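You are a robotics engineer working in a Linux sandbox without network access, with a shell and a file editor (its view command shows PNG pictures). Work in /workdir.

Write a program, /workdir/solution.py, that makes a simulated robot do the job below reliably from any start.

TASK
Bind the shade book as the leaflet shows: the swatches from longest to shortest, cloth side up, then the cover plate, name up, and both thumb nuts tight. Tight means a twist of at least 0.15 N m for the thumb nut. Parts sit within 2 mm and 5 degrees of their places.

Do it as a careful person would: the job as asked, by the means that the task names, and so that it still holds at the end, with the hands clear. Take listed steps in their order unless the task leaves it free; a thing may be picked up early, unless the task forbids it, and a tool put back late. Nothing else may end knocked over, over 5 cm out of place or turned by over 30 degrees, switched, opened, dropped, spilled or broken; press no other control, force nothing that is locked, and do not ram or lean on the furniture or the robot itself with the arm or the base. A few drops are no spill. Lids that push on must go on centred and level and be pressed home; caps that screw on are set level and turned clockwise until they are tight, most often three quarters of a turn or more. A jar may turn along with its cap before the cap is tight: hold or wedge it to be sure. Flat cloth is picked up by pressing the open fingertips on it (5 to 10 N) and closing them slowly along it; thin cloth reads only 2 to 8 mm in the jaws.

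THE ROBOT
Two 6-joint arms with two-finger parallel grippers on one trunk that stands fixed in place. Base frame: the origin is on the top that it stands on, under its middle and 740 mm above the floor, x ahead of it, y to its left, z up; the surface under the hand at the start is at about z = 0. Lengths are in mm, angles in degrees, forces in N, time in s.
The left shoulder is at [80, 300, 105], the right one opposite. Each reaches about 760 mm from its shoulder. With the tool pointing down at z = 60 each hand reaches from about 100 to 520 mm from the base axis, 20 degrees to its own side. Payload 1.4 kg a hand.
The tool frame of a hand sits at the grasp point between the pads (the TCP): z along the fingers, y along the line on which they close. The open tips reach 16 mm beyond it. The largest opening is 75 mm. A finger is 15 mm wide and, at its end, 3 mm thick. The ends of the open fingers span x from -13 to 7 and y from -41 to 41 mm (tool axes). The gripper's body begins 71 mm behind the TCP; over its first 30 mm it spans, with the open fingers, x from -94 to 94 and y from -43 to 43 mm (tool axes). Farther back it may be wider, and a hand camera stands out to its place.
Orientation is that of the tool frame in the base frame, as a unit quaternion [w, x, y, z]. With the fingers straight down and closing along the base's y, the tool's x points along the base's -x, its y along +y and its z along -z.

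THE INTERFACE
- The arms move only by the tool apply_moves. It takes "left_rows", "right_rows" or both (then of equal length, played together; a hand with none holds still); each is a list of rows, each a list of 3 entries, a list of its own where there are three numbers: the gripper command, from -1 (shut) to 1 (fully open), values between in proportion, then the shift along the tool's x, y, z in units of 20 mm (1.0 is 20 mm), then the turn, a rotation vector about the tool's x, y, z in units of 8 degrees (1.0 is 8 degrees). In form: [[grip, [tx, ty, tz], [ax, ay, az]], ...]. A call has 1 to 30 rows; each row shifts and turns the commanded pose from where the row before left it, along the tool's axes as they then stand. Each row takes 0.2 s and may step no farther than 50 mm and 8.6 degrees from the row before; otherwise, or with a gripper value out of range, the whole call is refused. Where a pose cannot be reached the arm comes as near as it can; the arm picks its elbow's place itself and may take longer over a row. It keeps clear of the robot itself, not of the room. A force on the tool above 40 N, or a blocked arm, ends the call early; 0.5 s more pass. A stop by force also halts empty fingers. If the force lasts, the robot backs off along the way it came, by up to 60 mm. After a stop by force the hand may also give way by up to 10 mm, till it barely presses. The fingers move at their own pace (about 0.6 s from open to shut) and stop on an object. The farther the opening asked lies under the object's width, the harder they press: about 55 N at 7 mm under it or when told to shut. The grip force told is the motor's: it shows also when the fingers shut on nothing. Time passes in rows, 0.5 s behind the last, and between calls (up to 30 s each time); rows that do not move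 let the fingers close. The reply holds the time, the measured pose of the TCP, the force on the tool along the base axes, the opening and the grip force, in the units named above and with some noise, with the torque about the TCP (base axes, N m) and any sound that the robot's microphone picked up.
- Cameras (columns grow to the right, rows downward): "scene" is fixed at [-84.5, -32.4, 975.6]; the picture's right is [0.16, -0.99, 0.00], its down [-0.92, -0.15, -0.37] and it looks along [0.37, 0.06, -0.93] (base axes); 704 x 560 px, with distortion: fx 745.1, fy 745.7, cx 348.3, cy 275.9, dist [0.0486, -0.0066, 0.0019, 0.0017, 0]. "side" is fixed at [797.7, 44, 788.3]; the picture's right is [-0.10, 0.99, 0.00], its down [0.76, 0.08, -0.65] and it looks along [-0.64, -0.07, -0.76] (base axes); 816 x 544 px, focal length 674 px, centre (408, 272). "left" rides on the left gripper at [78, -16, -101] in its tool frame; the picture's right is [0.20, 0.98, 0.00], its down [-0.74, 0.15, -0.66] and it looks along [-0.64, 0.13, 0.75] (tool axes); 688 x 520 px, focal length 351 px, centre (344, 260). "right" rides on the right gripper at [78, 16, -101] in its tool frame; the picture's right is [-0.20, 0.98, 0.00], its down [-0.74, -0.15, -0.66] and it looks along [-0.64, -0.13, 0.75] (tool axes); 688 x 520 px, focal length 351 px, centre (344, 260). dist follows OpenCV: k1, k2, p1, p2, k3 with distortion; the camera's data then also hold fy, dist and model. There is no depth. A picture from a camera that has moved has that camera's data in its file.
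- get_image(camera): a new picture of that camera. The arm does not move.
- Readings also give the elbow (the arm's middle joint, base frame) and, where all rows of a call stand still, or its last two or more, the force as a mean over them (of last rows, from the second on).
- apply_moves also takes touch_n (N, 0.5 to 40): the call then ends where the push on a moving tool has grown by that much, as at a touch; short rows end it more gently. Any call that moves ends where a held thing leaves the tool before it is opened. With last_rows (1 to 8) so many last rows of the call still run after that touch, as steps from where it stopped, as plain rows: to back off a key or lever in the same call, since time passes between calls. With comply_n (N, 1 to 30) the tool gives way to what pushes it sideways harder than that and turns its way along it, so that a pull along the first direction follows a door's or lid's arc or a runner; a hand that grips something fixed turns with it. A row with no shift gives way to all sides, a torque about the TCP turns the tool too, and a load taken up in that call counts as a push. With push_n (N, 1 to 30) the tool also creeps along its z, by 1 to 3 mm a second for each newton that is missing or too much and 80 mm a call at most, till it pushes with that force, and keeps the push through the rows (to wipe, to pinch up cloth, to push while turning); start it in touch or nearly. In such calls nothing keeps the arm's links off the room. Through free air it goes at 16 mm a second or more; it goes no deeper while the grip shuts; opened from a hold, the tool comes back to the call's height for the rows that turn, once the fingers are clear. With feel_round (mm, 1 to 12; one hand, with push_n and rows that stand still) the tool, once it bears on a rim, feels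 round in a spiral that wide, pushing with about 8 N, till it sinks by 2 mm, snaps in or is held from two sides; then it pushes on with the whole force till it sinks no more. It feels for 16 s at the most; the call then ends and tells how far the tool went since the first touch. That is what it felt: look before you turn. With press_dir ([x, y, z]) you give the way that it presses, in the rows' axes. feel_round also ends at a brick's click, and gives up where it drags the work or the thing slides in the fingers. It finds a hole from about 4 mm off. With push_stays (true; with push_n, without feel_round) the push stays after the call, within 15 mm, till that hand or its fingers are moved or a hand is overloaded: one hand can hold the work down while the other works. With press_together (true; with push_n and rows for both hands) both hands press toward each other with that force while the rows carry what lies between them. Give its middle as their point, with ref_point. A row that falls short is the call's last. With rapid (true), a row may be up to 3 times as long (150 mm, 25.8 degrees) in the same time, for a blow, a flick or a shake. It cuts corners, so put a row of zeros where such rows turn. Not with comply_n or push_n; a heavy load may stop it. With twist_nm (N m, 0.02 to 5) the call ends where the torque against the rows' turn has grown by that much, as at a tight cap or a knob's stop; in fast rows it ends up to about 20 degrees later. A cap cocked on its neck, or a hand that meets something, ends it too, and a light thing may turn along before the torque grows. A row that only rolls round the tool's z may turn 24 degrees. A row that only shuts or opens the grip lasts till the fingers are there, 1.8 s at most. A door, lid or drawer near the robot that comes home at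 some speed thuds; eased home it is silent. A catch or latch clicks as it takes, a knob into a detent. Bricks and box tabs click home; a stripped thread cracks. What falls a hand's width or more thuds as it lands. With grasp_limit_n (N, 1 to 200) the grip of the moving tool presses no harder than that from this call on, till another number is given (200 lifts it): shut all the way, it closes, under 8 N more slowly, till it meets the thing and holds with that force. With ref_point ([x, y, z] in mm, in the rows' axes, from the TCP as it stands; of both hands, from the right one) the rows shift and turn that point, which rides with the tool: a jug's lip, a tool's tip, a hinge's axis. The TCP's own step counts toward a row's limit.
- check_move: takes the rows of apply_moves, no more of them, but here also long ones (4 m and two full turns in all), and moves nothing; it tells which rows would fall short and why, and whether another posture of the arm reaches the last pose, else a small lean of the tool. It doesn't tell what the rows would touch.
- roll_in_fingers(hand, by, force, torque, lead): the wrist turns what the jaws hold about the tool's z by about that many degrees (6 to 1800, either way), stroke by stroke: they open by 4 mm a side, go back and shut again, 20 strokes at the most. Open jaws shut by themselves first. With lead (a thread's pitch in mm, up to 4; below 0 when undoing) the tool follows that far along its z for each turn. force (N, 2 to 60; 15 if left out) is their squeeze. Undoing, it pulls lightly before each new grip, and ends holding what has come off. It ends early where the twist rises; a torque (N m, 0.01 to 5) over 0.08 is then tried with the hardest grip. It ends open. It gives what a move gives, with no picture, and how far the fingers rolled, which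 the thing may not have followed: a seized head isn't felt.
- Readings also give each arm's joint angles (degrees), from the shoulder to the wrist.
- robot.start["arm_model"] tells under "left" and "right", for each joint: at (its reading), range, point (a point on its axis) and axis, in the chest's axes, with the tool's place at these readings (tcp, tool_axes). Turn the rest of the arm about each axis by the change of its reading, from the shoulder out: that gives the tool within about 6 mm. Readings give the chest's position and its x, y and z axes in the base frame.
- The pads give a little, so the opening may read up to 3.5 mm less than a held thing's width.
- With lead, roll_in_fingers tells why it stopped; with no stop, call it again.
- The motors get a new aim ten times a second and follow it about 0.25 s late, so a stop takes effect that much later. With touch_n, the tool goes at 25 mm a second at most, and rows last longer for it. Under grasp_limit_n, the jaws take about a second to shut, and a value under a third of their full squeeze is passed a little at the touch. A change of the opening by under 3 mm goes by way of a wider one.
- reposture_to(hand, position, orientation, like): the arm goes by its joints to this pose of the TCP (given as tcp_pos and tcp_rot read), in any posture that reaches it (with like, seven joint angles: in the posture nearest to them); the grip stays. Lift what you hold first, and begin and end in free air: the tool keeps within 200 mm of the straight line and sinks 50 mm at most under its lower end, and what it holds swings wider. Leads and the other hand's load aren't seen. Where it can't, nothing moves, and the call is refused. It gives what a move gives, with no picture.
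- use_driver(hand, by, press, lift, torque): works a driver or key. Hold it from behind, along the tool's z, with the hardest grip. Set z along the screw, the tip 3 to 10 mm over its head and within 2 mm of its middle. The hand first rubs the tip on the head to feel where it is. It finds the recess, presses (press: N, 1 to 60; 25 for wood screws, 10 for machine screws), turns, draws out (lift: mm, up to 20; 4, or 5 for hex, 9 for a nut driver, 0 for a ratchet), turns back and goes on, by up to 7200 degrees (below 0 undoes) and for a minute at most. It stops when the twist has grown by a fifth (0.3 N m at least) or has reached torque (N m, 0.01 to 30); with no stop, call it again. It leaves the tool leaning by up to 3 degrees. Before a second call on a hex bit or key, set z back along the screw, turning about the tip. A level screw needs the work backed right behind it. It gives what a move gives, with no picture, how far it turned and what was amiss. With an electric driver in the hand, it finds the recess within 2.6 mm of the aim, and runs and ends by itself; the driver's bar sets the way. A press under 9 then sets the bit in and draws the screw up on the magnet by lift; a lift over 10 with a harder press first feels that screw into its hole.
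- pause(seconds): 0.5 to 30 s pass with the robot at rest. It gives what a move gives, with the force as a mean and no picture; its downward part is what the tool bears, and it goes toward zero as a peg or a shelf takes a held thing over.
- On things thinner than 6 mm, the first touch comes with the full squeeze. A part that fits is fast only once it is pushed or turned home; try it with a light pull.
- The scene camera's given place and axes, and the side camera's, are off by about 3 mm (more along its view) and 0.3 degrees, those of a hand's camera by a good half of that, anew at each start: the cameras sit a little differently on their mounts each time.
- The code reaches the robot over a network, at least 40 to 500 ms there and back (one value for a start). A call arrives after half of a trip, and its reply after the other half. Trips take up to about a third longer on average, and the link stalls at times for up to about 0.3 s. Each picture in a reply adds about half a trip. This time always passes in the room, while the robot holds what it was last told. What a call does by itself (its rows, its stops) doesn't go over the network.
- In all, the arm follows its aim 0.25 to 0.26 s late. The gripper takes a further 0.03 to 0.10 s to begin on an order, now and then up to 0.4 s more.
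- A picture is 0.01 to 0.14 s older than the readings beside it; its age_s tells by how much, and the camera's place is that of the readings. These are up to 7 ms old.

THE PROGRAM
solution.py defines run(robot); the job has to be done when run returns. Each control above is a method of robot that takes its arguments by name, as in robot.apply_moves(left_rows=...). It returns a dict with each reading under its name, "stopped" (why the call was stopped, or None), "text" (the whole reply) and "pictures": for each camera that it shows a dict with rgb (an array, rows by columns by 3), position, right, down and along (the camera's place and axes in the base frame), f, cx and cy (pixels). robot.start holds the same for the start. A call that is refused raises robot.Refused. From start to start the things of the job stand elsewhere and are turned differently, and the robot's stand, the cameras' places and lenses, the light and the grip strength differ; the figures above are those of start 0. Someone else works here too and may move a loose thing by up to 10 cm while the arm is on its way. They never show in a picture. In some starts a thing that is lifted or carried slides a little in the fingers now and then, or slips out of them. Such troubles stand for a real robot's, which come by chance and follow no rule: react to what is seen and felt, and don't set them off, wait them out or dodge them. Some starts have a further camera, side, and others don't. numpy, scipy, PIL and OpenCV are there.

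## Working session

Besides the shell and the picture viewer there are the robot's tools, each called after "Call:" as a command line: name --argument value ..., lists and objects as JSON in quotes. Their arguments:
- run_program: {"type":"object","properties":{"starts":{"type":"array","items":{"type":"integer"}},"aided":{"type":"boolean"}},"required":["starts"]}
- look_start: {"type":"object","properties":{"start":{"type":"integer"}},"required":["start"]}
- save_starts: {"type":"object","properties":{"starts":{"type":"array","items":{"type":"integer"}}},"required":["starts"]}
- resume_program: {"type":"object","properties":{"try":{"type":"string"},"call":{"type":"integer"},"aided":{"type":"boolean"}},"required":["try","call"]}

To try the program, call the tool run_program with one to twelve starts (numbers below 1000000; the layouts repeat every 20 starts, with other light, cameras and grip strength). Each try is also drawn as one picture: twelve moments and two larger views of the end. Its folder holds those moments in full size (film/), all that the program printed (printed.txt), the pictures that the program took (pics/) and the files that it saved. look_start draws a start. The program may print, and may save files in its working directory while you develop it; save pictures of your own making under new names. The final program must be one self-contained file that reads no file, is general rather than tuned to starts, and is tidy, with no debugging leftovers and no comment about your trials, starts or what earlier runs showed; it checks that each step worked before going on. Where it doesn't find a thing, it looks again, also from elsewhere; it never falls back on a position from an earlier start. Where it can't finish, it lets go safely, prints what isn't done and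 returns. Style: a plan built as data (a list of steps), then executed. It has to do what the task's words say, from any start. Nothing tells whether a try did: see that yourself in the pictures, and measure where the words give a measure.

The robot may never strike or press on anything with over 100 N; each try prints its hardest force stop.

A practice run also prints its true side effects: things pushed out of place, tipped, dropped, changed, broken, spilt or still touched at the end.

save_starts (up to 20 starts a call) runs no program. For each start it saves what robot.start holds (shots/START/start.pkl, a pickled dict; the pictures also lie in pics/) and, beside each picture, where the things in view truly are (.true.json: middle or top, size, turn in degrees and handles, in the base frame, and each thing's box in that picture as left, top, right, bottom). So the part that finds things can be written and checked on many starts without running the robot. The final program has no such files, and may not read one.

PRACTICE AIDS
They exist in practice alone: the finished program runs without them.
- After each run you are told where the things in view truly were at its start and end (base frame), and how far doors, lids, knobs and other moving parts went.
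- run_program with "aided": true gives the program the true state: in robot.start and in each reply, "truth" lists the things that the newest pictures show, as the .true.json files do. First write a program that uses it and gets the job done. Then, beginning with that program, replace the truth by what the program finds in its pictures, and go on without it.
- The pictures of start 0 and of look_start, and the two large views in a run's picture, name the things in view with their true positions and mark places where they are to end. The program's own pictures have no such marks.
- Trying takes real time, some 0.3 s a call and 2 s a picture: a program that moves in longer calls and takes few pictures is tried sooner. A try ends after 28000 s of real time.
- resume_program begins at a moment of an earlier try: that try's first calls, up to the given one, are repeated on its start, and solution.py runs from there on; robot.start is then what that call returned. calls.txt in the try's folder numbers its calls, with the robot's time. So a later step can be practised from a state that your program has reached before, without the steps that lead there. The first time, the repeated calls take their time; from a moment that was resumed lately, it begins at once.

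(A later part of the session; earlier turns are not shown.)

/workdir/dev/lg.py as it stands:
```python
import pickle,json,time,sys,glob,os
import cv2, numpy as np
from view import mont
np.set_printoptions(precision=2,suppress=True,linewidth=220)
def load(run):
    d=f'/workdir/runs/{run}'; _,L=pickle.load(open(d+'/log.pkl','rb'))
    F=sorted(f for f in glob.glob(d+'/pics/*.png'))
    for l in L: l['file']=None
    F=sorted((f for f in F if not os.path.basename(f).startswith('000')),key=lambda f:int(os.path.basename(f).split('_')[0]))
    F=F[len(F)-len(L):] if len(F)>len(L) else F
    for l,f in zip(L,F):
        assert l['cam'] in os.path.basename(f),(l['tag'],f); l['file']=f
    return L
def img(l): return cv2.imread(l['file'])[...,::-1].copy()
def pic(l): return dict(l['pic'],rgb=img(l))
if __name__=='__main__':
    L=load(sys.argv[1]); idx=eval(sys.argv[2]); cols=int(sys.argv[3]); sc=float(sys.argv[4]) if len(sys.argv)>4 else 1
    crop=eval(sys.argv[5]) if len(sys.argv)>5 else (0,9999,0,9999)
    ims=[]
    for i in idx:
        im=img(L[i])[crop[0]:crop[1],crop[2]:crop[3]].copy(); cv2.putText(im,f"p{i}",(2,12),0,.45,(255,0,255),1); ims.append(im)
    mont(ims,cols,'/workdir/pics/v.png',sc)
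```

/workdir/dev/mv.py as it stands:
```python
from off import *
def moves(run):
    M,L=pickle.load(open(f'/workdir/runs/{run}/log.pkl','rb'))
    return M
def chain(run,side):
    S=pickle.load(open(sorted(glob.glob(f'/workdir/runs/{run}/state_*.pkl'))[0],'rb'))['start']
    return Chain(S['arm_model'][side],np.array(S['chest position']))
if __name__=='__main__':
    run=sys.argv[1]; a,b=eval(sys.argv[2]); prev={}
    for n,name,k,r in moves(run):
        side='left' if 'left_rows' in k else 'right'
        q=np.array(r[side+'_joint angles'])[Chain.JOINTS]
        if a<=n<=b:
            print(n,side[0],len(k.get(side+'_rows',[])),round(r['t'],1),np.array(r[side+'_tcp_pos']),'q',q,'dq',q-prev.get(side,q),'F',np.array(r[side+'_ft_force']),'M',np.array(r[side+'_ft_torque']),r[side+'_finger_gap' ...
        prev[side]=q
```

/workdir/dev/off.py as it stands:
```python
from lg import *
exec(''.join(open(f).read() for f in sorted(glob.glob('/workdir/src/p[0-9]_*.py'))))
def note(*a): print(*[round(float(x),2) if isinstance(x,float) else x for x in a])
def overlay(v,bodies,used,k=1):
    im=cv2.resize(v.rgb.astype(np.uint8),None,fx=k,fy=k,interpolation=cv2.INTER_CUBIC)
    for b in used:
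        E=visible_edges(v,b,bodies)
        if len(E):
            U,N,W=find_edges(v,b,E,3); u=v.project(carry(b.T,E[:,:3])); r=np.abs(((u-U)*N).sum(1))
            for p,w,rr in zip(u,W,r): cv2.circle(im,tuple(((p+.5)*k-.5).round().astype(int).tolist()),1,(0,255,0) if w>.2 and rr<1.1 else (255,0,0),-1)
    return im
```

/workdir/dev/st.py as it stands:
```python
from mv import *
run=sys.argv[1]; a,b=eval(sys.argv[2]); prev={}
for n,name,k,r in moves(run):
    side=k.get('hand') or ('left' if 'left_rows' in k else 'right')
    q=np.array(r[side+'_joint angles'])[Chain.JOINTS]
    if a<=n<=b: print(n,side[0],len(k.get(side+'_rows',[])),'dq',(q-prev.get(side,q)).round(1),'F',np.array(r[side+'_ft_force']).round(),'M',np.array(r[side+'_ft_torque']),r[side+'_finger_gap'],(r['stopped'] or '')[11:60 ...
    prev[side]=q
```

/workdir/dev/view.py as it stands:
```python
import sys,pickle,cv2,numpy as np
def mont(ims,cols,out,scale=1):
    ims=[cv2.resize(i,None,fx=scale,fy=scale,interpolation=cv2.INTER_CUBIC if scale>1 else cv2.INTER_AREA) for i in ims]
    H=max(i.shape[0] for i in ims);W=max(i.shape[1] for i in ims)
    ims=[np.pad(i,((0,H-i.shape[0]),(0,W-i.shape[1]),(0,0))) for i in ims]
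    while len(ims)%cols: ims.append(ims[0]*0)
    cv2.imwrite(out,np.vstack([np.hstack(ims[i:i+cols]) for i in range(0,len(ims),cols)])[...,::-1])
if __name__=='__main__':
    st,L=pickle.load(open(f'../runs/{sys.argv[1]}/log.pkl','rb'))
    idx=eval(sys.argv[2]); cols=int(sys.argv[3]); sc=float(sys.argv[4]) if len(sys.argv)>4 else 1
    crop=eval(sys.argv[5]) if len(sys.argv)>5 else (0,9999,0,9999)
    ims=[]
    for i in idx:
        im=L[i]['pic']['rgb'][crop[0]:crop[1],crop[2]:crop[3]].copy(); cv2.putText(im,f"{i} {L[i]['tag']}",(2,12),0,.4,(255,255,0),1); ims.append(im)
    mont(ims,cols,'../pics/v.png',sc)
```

View /workdir/pics/v.png

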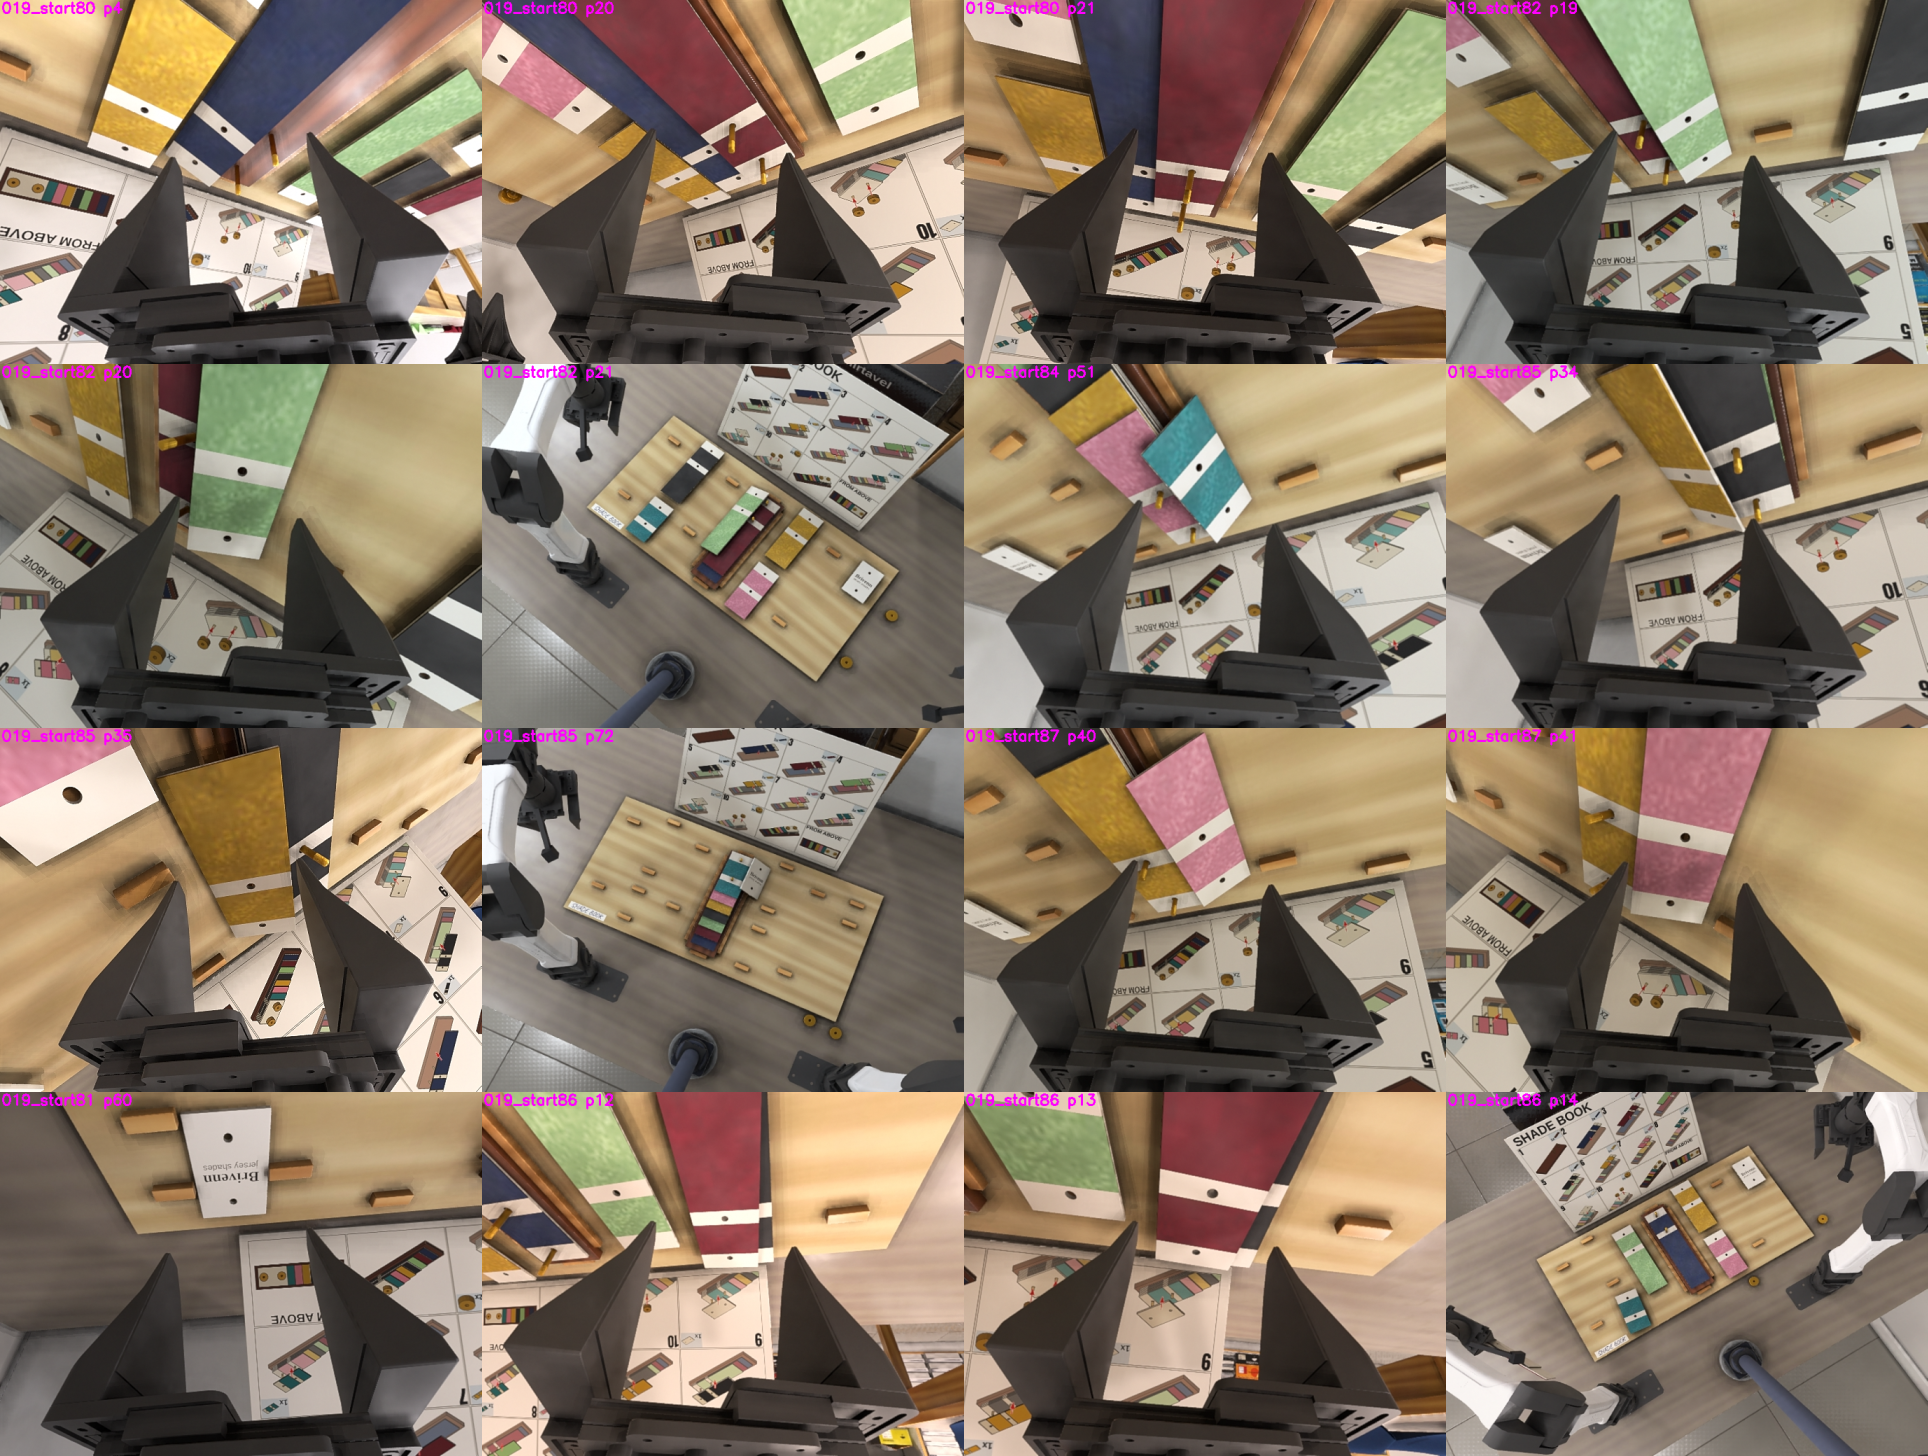

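```bash
cd /workdir/dev; for s in 86:11:34 82:29:34 85:71:76 83:45:52; do IFS=: read a b c <<<$s; echo $a; grep -v "CHECK" ../runs/019_start$a/out.txt | awk -F'[|]' -v b=$b -v c=$c '{p=substr($2,2)+0; if (p>=b && p<=c) print}' | grep -v -E "resync|look" | cut -c1-150 | head -36; done; grep -v CHECK ../runs/017_start60/out.txt | grep -B3 -A6 "green" | grep -E "STOP|spot|inspect" | cut -c1-150
```

```text
86
[49|p11|103s] spot red [449.23 156.48  26.51] [ 3.57  0.19 -4.62] 4
[49|p11|103s] review black 0.37 [ 0.07 -0.03  0.   -0.   -0.    0.  ]
[51|p12|115s] inspect 0.97 143.89 [448.8  156.35  26.35] [-0.12 -0.01 -4.63]
[51|p12|115s] grasp -0.55 left (-8.0, 17) 0.0 (75.0, True, 3.5, 0.0)
[54|p13|122s] closing [-2.32  0.75 -0.85]
[56|p13|129s] TROUBLE bind ('red',) the fingers missed the red plate
[58|p14|133s] spot red [ 277.55 -120.41   26.93] [-0.55  1.14 -0.14] 1
[58|p14|133s] review teal 0.95 [-2.45 -7.8  -0.    0.    0.   -0.12]
[62|p15|147s] inspect 0.79 115.0 [ 277.42 -121.85   23.98] [ 0.28 -0.03 -0.06]
[62|p15|147s] grasp 82.98 right (np.float64(-98.0), 7) 0.0 (75.0, np.False_, 3.5, 0.0)
[66|p16|162s] closing [-0.6   0.43 -3.03]
[67|p16|164s] TROUBLE bind ('red',) the fingers missed the red plate
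[69|p17|169s] spot red [ 278.92 -121.11   26.74] [-0.6   1.07 -0.12] 0
[69|p17|169s] review pink 0.94 [ 1.31 -0.46  0.   -0.   -0.   -0.  ]
[71|p18|178s] inspect 0.77 111.58 [ 278.69 -122.63   24.01] [ 0.39 -0.04 -0.06]
[71|p18|178s] grasp 92.37 right (np.float64(-120.0), 26) 0.0 (75.0, np.False_, 3.5, 0.0)
[75|p19|194s] closing [-0.31 -0.98 -4.01]
[76|p19|195s] TROUBLE bind ('red',) the fingers missed the red plate
[78|p20|200s] spot red [ 278.92 -121.13   26.73] [-0.55  1.07 -0.12] 0
[80|p21|210s] inspect 0.58 83.71 [ 279.13 -122.28   23.67] [ 0.85 -0.11 -0.02]
[82|p22|217s] inspect 0.83 121.03 [ 278.5  -121.48   24.35] [-0.2  -0.05  0.13]
[82|p22|217s] grasp 102.79 right (np.float64(-142.0), 17) 0.0 (75.0, np.False_, 3.5, 0.0)
[86|p23|231s] closing [-0.38 -0.8  -3.12]
[87|p23|232s] TROUBLE bind ('red',) the fingers missed the red plate
[89|p24|237s] spot red [ 278.92 -121.11   26.75] [-0.58  1.08 -0.12] 0
[91|p25|246s] inspect 0.66 95.65 [ 279.   -122.37   23.68] [ 0.66 -0.2  -0.08]
[91|p25|246s] grasp 111.37 right (14.0, 7) 0.0 (75.0, False, 0, 0.0)
[95|p26|260s] closing [ 0.8   1.02 -1.98]
[98|p27|263s] TROUBLE bind ('red',) the right hand cannot reach [429. 259.  55.]
[100|p28|265s] TROUBLE clearing the right hand cannot reach [429. 259.  55.]
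[102|p29|267s] TROUBLE clearing the right hand cannot reach [429. 259.  55.]
[107|p30|277s] spot red [ 278.75 -120.03   26.43] [-1.15  1.4   0.65] 2
[109|p31|286s] inspect 0.77 111.91 [ 278.52 -121.46   23.92] [ 0.35 -0.08  0.78]
[109|p31|286s] grasp 121.99 right (np.float64(-98.0), 35) 0.0 (75.0, np.False_, 3.5, 0.0)
[115|p32|305s] closing [-0.56 -0.89 -3.43]
[118|p33|309s] TROUBLE bind ('red',) the right hand cannot reach [315. 259.  52.]
82
[124|p29|376s] closing [-1.86  4.36  3.35]
[126|p29|379s] TROUBLE bind ('green',) the fingers missed the green plate
[129|p30|389s] STOP apply_moves stopped in row 5 (right hand): the arm was blocked (forearm on something outside); the commanded pose is now the measu
[129|p30|389s] TEXT ['the right forearm leant on something, up to 29 N', 'stops so far: 1']
[129|p30|389s] TROUBLE bind ('green',) stopped in row 5 (right hand): the arm was blocked (forearm on something outside); the commanded pose is now th
[130|p30|390s] TEXT ['stops so far: 1']
[131|p30|391s] TEXT ['stops so far: 1']
[133|p31|396s] STOP apply_moves stopped in row 4 (right hand): the arm was blocked (forearm on something outside); the commanded pose is now the measu
[133|p31|396s] TEXT ['the right forearm leant on something, up to 29 N', 'stops so far: 2']
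[133|p31|396s] TROUBLE bind ('green',) stopped in row 4 (right hand): the arm was blocked (forearm on something outside); the commanded pose is now th
[134|p31|398s] TEXT ['stops so far: 2']
[135|p31|399s] TEXT ['stops so far: 2']
[137|p32|404s] STOP apply_moves stopped in row 4 (right hand): the arm was blocked (forearm on something outside); the commanded pose is now the measu
[137|p32|404s] TEXT ['the right forearm leant on something, up to 27 N', 'stops so far: 3']
[137|p32|404s] TROUBLE bind ('green',) stopped in row 4 (right hand): the arm was blocked (forearm on something outside); the commanded pose is now th
[138|p32|406s] TEXT ['stops so far: 3']
[139|p32|407s] TEXT ['stops so far: 3']
[139|p32|407s] FAILED ('bind', 'green')
[139|p32|407s] grasp -3.82 left (-8.0, 14) 0.0 (75.0, True, 3.5, 0.0)
[140|p32|413s] TEXT ['stops so far: 3']
[141|p32|414s] TEXT ['stops so far: 3']
[142|p32|418s] TEXT ['stops so far: 3']
[144|p33|421s] TEXT ['stops so far: 3']
[144|p33|421s] closing [ 0.05 -0.98 -0.89]
[145|p33|423s] TEXT ['stops so far: 3']
[146|p33|429s] TEXT ['stops so far: 3']
[147|p33|430s] TEXT ['stops so far: 3']
[147|p33|430s] DROP black 1 1 [409.02  78.1   79.78]
[148|p33|432s] TEXT ['stops so far: 3']
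[148|p33|432s] TROUBLE bind ('black',) dropped on purpose
[149|p33|437s] TEXT ['stops so far: 3']
[150|p34|437s] spot black [417.59  77.37  33.35] [ 1.19 -0.48  0.24] -4
[151|p34|447s] TEXT ['stops so far: 3']
85
[323|p71|788s] STOP apply_moves stopped in row 4 (right hand): the arm was blocked (forearm on something outside); the commanded pose is now the measu
[323|p71|788s] TEXT ['the right forearm leant on something, up to 25 N', 'stops so far: 2, the hardest at 40 N']
[323|p71|788s] TROUBLE bind ('cover',) stopped in row 4 (right hand): the arm was blocked (forearm on something outside); the commanded pose is now th
[324|p71|790s] TEXT ['stops so far: 2, the hardest at 40 N']
[326|p72|793s] STOP apply_moves stopped in row 4 (right hand): the arm was blocked (forearm on something outside); the commanded pose is now the measu
[326|p72|793s] TEXT ['the right forearm leant on something, up to 39 N', 'hardest press of base, trunk or arm so far: 33 N', 'stops so far: 3, the har
[326|p72|793s] TROUBLE bind ('cover',) stopped in row 4 (right hand): the arm was blocked (forearm on something outside); the commanded pose is now th
[327|p72|794s] TEXT ['hardest press of base, trunk or arm so far: 33 N', 'stops so far: 3, the hardest at 40 N']
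[329|p73|797s] STOP apply_moves stopped in row 4 (right hand): the arm was blocked (forearm on something outside); the commanded pose is now the measu
[329|p73|797s] TEXT ['the right forearm leant on something, up to 34 N', 'hardest press of base, trunk or arm so far: 33 N', 'stops so far: 4, the har
[329|p73|797s] TROUBLE bind ('cover',) stopped in row 4 (right hand): the arm was blocked (forearm on something outside); the commanded pose is now th
[330|p73|798s] TEXT ['hardest press of base, trunk or arm so far: 33 N', 'stops so far: 4, the hardest at 40 N']
[332|p74|802s] STOP apply_moves stopped in row 4 (right hand): the force on the tool passed its limit at 40 N (the readings are from after the stop); 
[332|p74|802s] TEXT ['the right forearm leant on something, up to 15 N', 'hardest press of base, trunk or arm so far: 33 N', 'stops so far: 5, the har
[332|p74|802s] TROUBLE bind ('cover',) stopped in row 4 (right hand): the force on the tool passed its limit at 40 N (the readings are from after the 
[333|p74|803s] TEXT ['hardest press of base, trunk or arm so far: 33 N', 'stops so far: 5, the hardest at 40 N']
[335|p75|806s] STOP apply_moves stopped in row 4 (right hand): the arm was blocked (forearm on something outside); the commanded pose is now the measu
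[335|p75|806s] TEXT ['the right forearm leant on something, up to 40 N', 'hardest press of base, trunk or arm so far: 40 N', 'stops so far: 6, the har
[335|p75|806s] TROUBLE bind ('cover',) stopped in row 4 (right hand): the arm was blocked (forearm on something outside); the commanded pose is now th
[336|p75|808s] TEXT ['hardest press of base, trunk or arm so far: 40 N', 'stops so far: 6, the hardest at 40 N']
[338|p76|811s] STOP apply_moves stopped in row 4 (right hand): the arm was blocked (forearm on something outside); the commanded pose is now the measu
[338|p76|811s] TEXT ['the right forearm leant on something, up to 37 N', 'hardest press of base, trunk or arm so far: 40 N', 'stops so far: 7, the har
[338|p76|811s] TROUBLE bind ('cover',) stopped in row 4 (right hand): the arm was blocked (forearm on something outside); the commanded pose is now th
[339|p76|812s] TEXT ['hardest press of base, trunk or arm so far: 40 N', 'stops so far: 7, the hardest at 40 N']
83
[198|p45|467s] spot cover [403.73 -16.87  56.33] [   4.24  -23.97 -178.2 ] -24
[201|p46|477s] inspect 0.85 48.3 [405.89 -20.58  49.18] [  -0.84    0.51 -179.84]
[201|p46|477s] TROUBLE bind ('cover',) no hand can get at the cover plate
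[203|p47|490s] spot cover [404.02 -17.12  55.48] [   4.06  -21.13 -178.5 ] -23
[206|p48|500s] inspect 0.86 48.8 [406.26 -19.27  47.93] [ -0.27  -0.31 179.93]
[206|p48|500s] TROUBLE bind ('cover',) no hand can get at the cover plate
[208|p49|513s] spot cover [403.33 -16.57  57.33] [-16.62  -2.8    0.16] -25
[211|p50|524s] inspect 0.86 49.3 [405.71 -20.03  48.69] [-0.16 -0.2  -0.17]
[213|p51|530s] real 421.91 cpu 58.37
[47|p12|94s] STOP apply_moves stopped in row 9 (left hand): the held thing left the tool; the commanded pose is now the measured one
[50|p13|99s] spot green [373.93 129.06  22.86] [0.51 0.43 0.27] 2
[52|p14|108s] inspect 0.99 142.19 [372.93 129.5   24.16] [-0.08  0.39  0.03]
```

```bash
cd /workdir/runs; grep -h -E "left the tool|slipped" 01[3-8]_*/out.txt | grep -E "STOP|slipped" | grep -v clearing | cut -c1-110; cd ../dev; python3 st.py 019_start82 "(124,135)"; python3 st.py 019_start87 "(178,187)"
```

```text
[296|p52|608s] STOP apply_moves stopped in row 8 (right hand): the held thing left the tool; the commanded pos
[199|p41|411s] STOP apply_moves stopped in row 11 (right hand): the held thing left the tool; the commanded po
[47|p12|94s] STOP apply_moves stopped in row 9 (left hand): the held thing left the tool; the commanded pose i
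[417|p53|480s] STOP apply_moves stopped in row 9 (right hand): the held thing left the tool; the commanded pos
[544|p64|815s] TROUBLE fasten ('near',) the nut slipped from the fingers
[545|p64|816s] STOP apply_moves stopped in row 1 (right hand): the held thing left the tool; the commanded pos
[435|p59|1069s] STOP apply_moves stopped in row 13 (right hand): the held thing left the tool; the commanded p
[480|p54|1089s] STOP apply_moves stopped in row 14 (right hand): the held thing left the tool; the commanded p
[10|p2|24s] STOP apply_moves stopped in row 10 (right hand): the held thing left the tool; the commanded pose 
[10|p2|26s] STOP apply_moves stopped in row 22 (right hand): the held thing left the tool; the commanded pose 
124 l 1 dq [ 0.   0.2 -0.1  0.1 -0.1  0. ] F [-4.  2.  6.] M [ 0.25 -0.04  0.02] 60.8 
125 l 1 dq [-0.6 -1.6 -1.7  0.6 -6.   0.8] F [-2.  6. 16.] M [-0.19  0.52 -0.32] 1.9 
126 l 0 dq [-0.1 -0.2 -0.1  0.1 -0.6  0.1] F [-0.  2.  3.] M [ 0.05 -0.05  0.03] 1.9 
127 l 16 dq [-45.6  -0.9 -21.8  39.7  28.7 -26.9] F [ 0. -1. -3.] M [-0.05 -0.08  0.03] 1.9 
129 r 5 dq [-8.2 -2.   0.4  1.9 -8.4 -4.1] F [1. 3. 1.] M [-0.29 -0.06  0.02] 75.1 row 5 the arm was blocked (forearm 
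130 r 3 dq [ 5.9  0.   0.1 -0.5  6.8  2.1] F [ 1. -1.  2.] M [0.05 0.   0.07] 74.9 
131 r 0 dq [-0.1  0.   0.  -0.1  0.4  0.1] F [ 1. -1.  1.] M [-0.02  0.03 -0.06] 74.9 
133 r 4 dq [-6.3 -0.9  0.   0.8 -7.4 -2.7] F [1. 3. 1.] M [-0.34 -0.08  0.01] 74.8 row 4 the arm was blocked (forearm 
134 r 3 dq [ 6.4  0.1  0.3 -0.8  6.9  2.2] F [-1.  0.  1.] M [0.05 0.03 0.05] 75.0 
135 r 0 dq [0.  0.  0.  0.1 0.4 0.1] F [1. 0. 0.] M [-0.01  0.01  0.01] 75.0 
179 l 14 dq [ 0.   0.3 -0.3 -0.1 -0.5  0. ] F [-0.  0. -0.] M [ 0.02 -0.02  0.  ] 66.2 
181 l 6 dq [ 1.4  1.5  1.5 -4.5  0.   2. ] F [-0.  4.  5.] M [ 0.16 -0.02 -0.07] 66.2 
182 l 5 dq [ 0.1 -0.2  0.1 -0.1  0.   0.1] F [7. 2. 6.] M [ 0.15 -0.03 -0.01] 66.2 
183 l 2 dq [-0.2  0.2 -0.1  0.1  0.1  0. ] F [-5.  2.  2.] M [ 0.16 -0.1  -0.01] 66.1 
184 l 1 dq [0. 0. 0. 0. 0. 0.] F [-4.  1.  4.] M [ 0.2  -0.08 -0.02] 66.1 
185 l 1 dq [0. 0. 0. 0. 0. 0.] F [-4.  2.  4.] M [ 0.18 -0.14  0.  ] 66.1 
186 l 1 dq [ 0.   0.3 -0.1  0.1 -0.1  0. ] F [-5.  2.  4.] M [ 0.18 -0.12  0.  ] 60.8 
187 l 20 dq [-46.9 -24.6   4.3  19.3  29.7 -18.5] F [4. 2. 2.] M [-0.02 -0.08  0.01] 60.9 
```

```bash
cd /workdir/dev; ls ../shots | tr '\n' ' '; python3 - <<'E'
from lg import *
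ims=[]
for s in (2,5,8,10,0,1,3,7):
    for c in ('scene',):
        f=glob.glob(f'../shots/{s}/pics/*{c}.png')
        im=cv2.imread(f[0])[...,::-1].copy(); im=cv2.resize(im,(660,520)); cv2.putText(im,str(s),(2,18),0,.7,(255,0,255),2); ims.append(im)
for s in (2,5,8,10):
    f=glob.glob(f'../shots/{s}/pics/*side.png') or glob.glob(f'../shots/{s}/pics/*right.png')
    im=cv2.imread(f[0])[...,::-1].copy(); im=cv2.resize(im,(660,520)); ims.append(im)
mont(ims,4,'/workdir/pics/v.png',0.72)
E
python3 mv.py 019_start82 "(127,131)" | cut -c1-140;  python3 mv.py 019_start85 "(321,326)" | cut -c1-140
```

```text
0 1 10 11 12 13 14 15 16 17 18 19 2 3 4 5 6 7 8 9 127 l 16 383.6 [321.2 447.  130.6] q [-30.7   7.6  94.4  69.4  87.9   1.1] dq [-45.7  -1.1 -21.9  39.8  28.1 -26.8] F [ 0.  -1.4 -3. ] M [-0
129 r 5 388.6 [ 304.6 -462.6  147.6] q [-36.9   4.6  94.   70.8  82.6  -5.5] dq [-7.5 -0.9 -0.3  1.3 -7.8 -3.4] F [1.1 3.  0.8] M [-0.29 -0.
130 r 3 390.2 [ 312.7 -453.2  146.1] q [-31.    4.6  94.1  70.3  89.4  -3.4] dq [ 5.9  0.   0.1 -0.5  6.8  2.1] F [ 0.6 -0.9  2.2] M [0.05 0
131 r 0 391.4 [ 312.2 -454.3  146.5] q [-31.1   4.6  94.1  70.2  89.8  -3.3] dq [-0.1  0.   0.  -0.1  0.4  0.1] F [ 0.8 -0.7  1.2] M [-0.02 
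321 r 26 785.0 [ 326.4 -453.7  136.9] q [-30.2   8.1  92.2  69.6  89.9   1.2] dq [-81.3 -35.5  36.8   9.5 -21.7 -46.4] F [ 4.7 -1.   2.1] M 
323 r 5 788.3 [ 309.5 -479.3  137.2] q [-35.7   8.1  92.2  69.7  90.3   1.1] dq [-5.5  0.   0.   0.1  0.4 -0.1] F [0.  0.8 0. ] M [0.01 0.01
324 r 2 789.6 [ 324.2 -456.6  137.1] q [-31.1   8.1  92.3  69.7  89.6   1. ] dq [ 4.6  0.   0.1  0.  -0.7 -0.1] F [ 3.2 -2.2  2. ] M [-0.08 
326 r 4 793.0 [ 307.6 -477.3  138.1] q [-35.9   7.9  92.3  70.2  89.6   0.9] dq [-4.8 -0.2  0.   0.5  0.  -0.1] F [ 0.   0.2 -1.2] M [0.   0
```

View /workdir/pics/v.png

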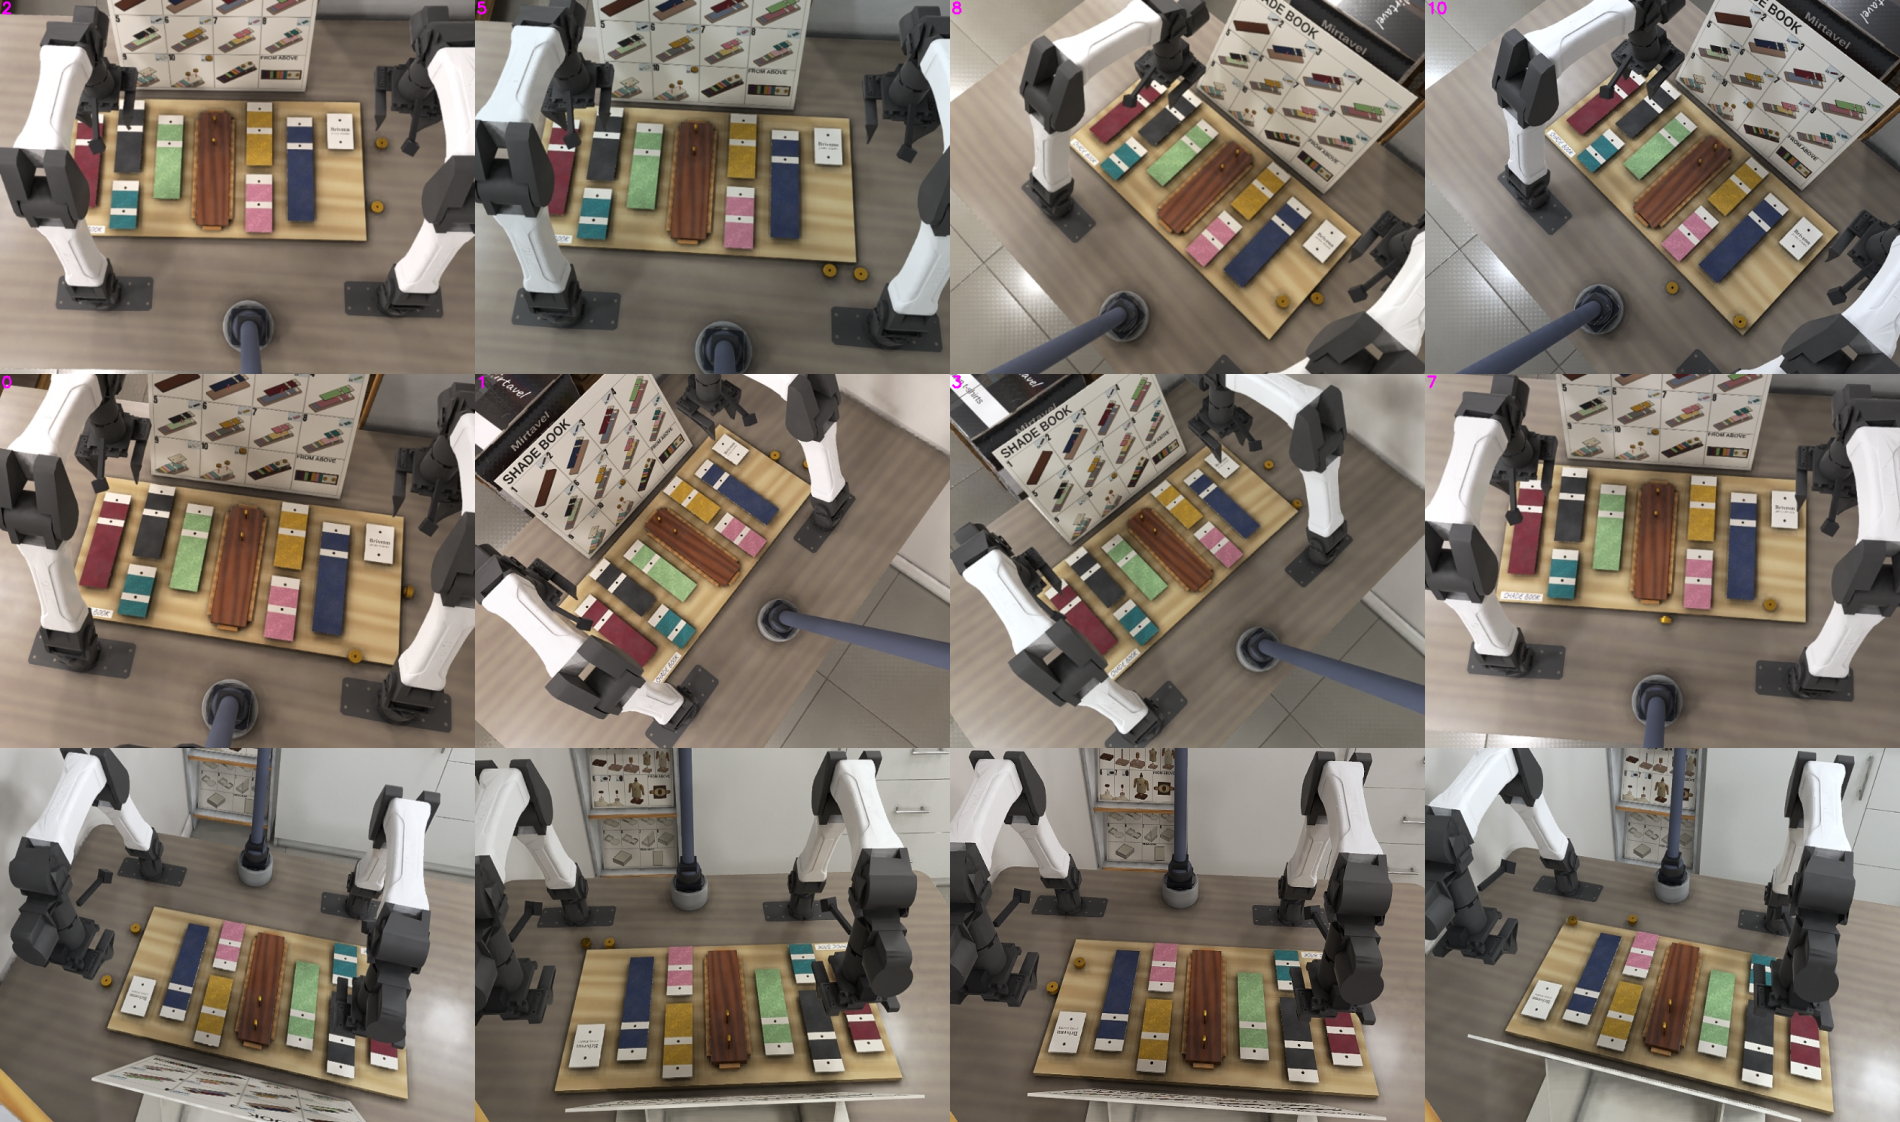

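```bash
cd /workdir; ls; ls src dev; wc -l src/*.py; cat dev/build.sh
```

```text
dev
pics
runs
shots
solution.py
src
start0
summ.py
dev:
build.sh
cam.py
d1.py
e1.py
e10.py
e2.py
e3.py
e4.py
e5.py
e6.py
e7.py
e8.py
e9.py
ed.py
kin.py
lg.py
mc1.txt
mot.py
mv.py
off.py
pnp.pkl
r1.py
resume.txt
st.py
t1.py
t10.py
t11.py
t12.py
t13.py
t2.py
t3.py
t4.py
t5.py
t6.py
t7.py
t8.py
t9.py
u1.py
u2.py
u3.py
u4.py
u5.py
u6.py
u7.py
v1.py
v2.py
v3.py
v3a.txt
v3b.txt
view.py
vis.py
w1.py
w2.pkl
w2.py
w3.py
w4.py
w5.py
w6.py
w7.py
w8.py
x1.py
x2.py
x3.py
x4.py

src:
dbg.py
old
p1_geometry.py
p2_vision.py
p3_arm.py
p4_job.py
p5_plates.py
p6_nuts.py
p7_plan.py
   65 src/dbg.py
  181 src/p1_geometry.py
  476 src/p2_vision.py
  314 src/p3_arm.py
  259 src/p4_job.py
  168 src/p5_plates.py
  321 src/p6_nuts.py
   64 src/p7_plan.py
 1848 total
#!/bin/bash
cd /workdir/src; cat p[0-9]_*.py $1 dbg.py > ../solution.py; python3 -c "import ast;ast.parse(open('../solution.py').read())"
```

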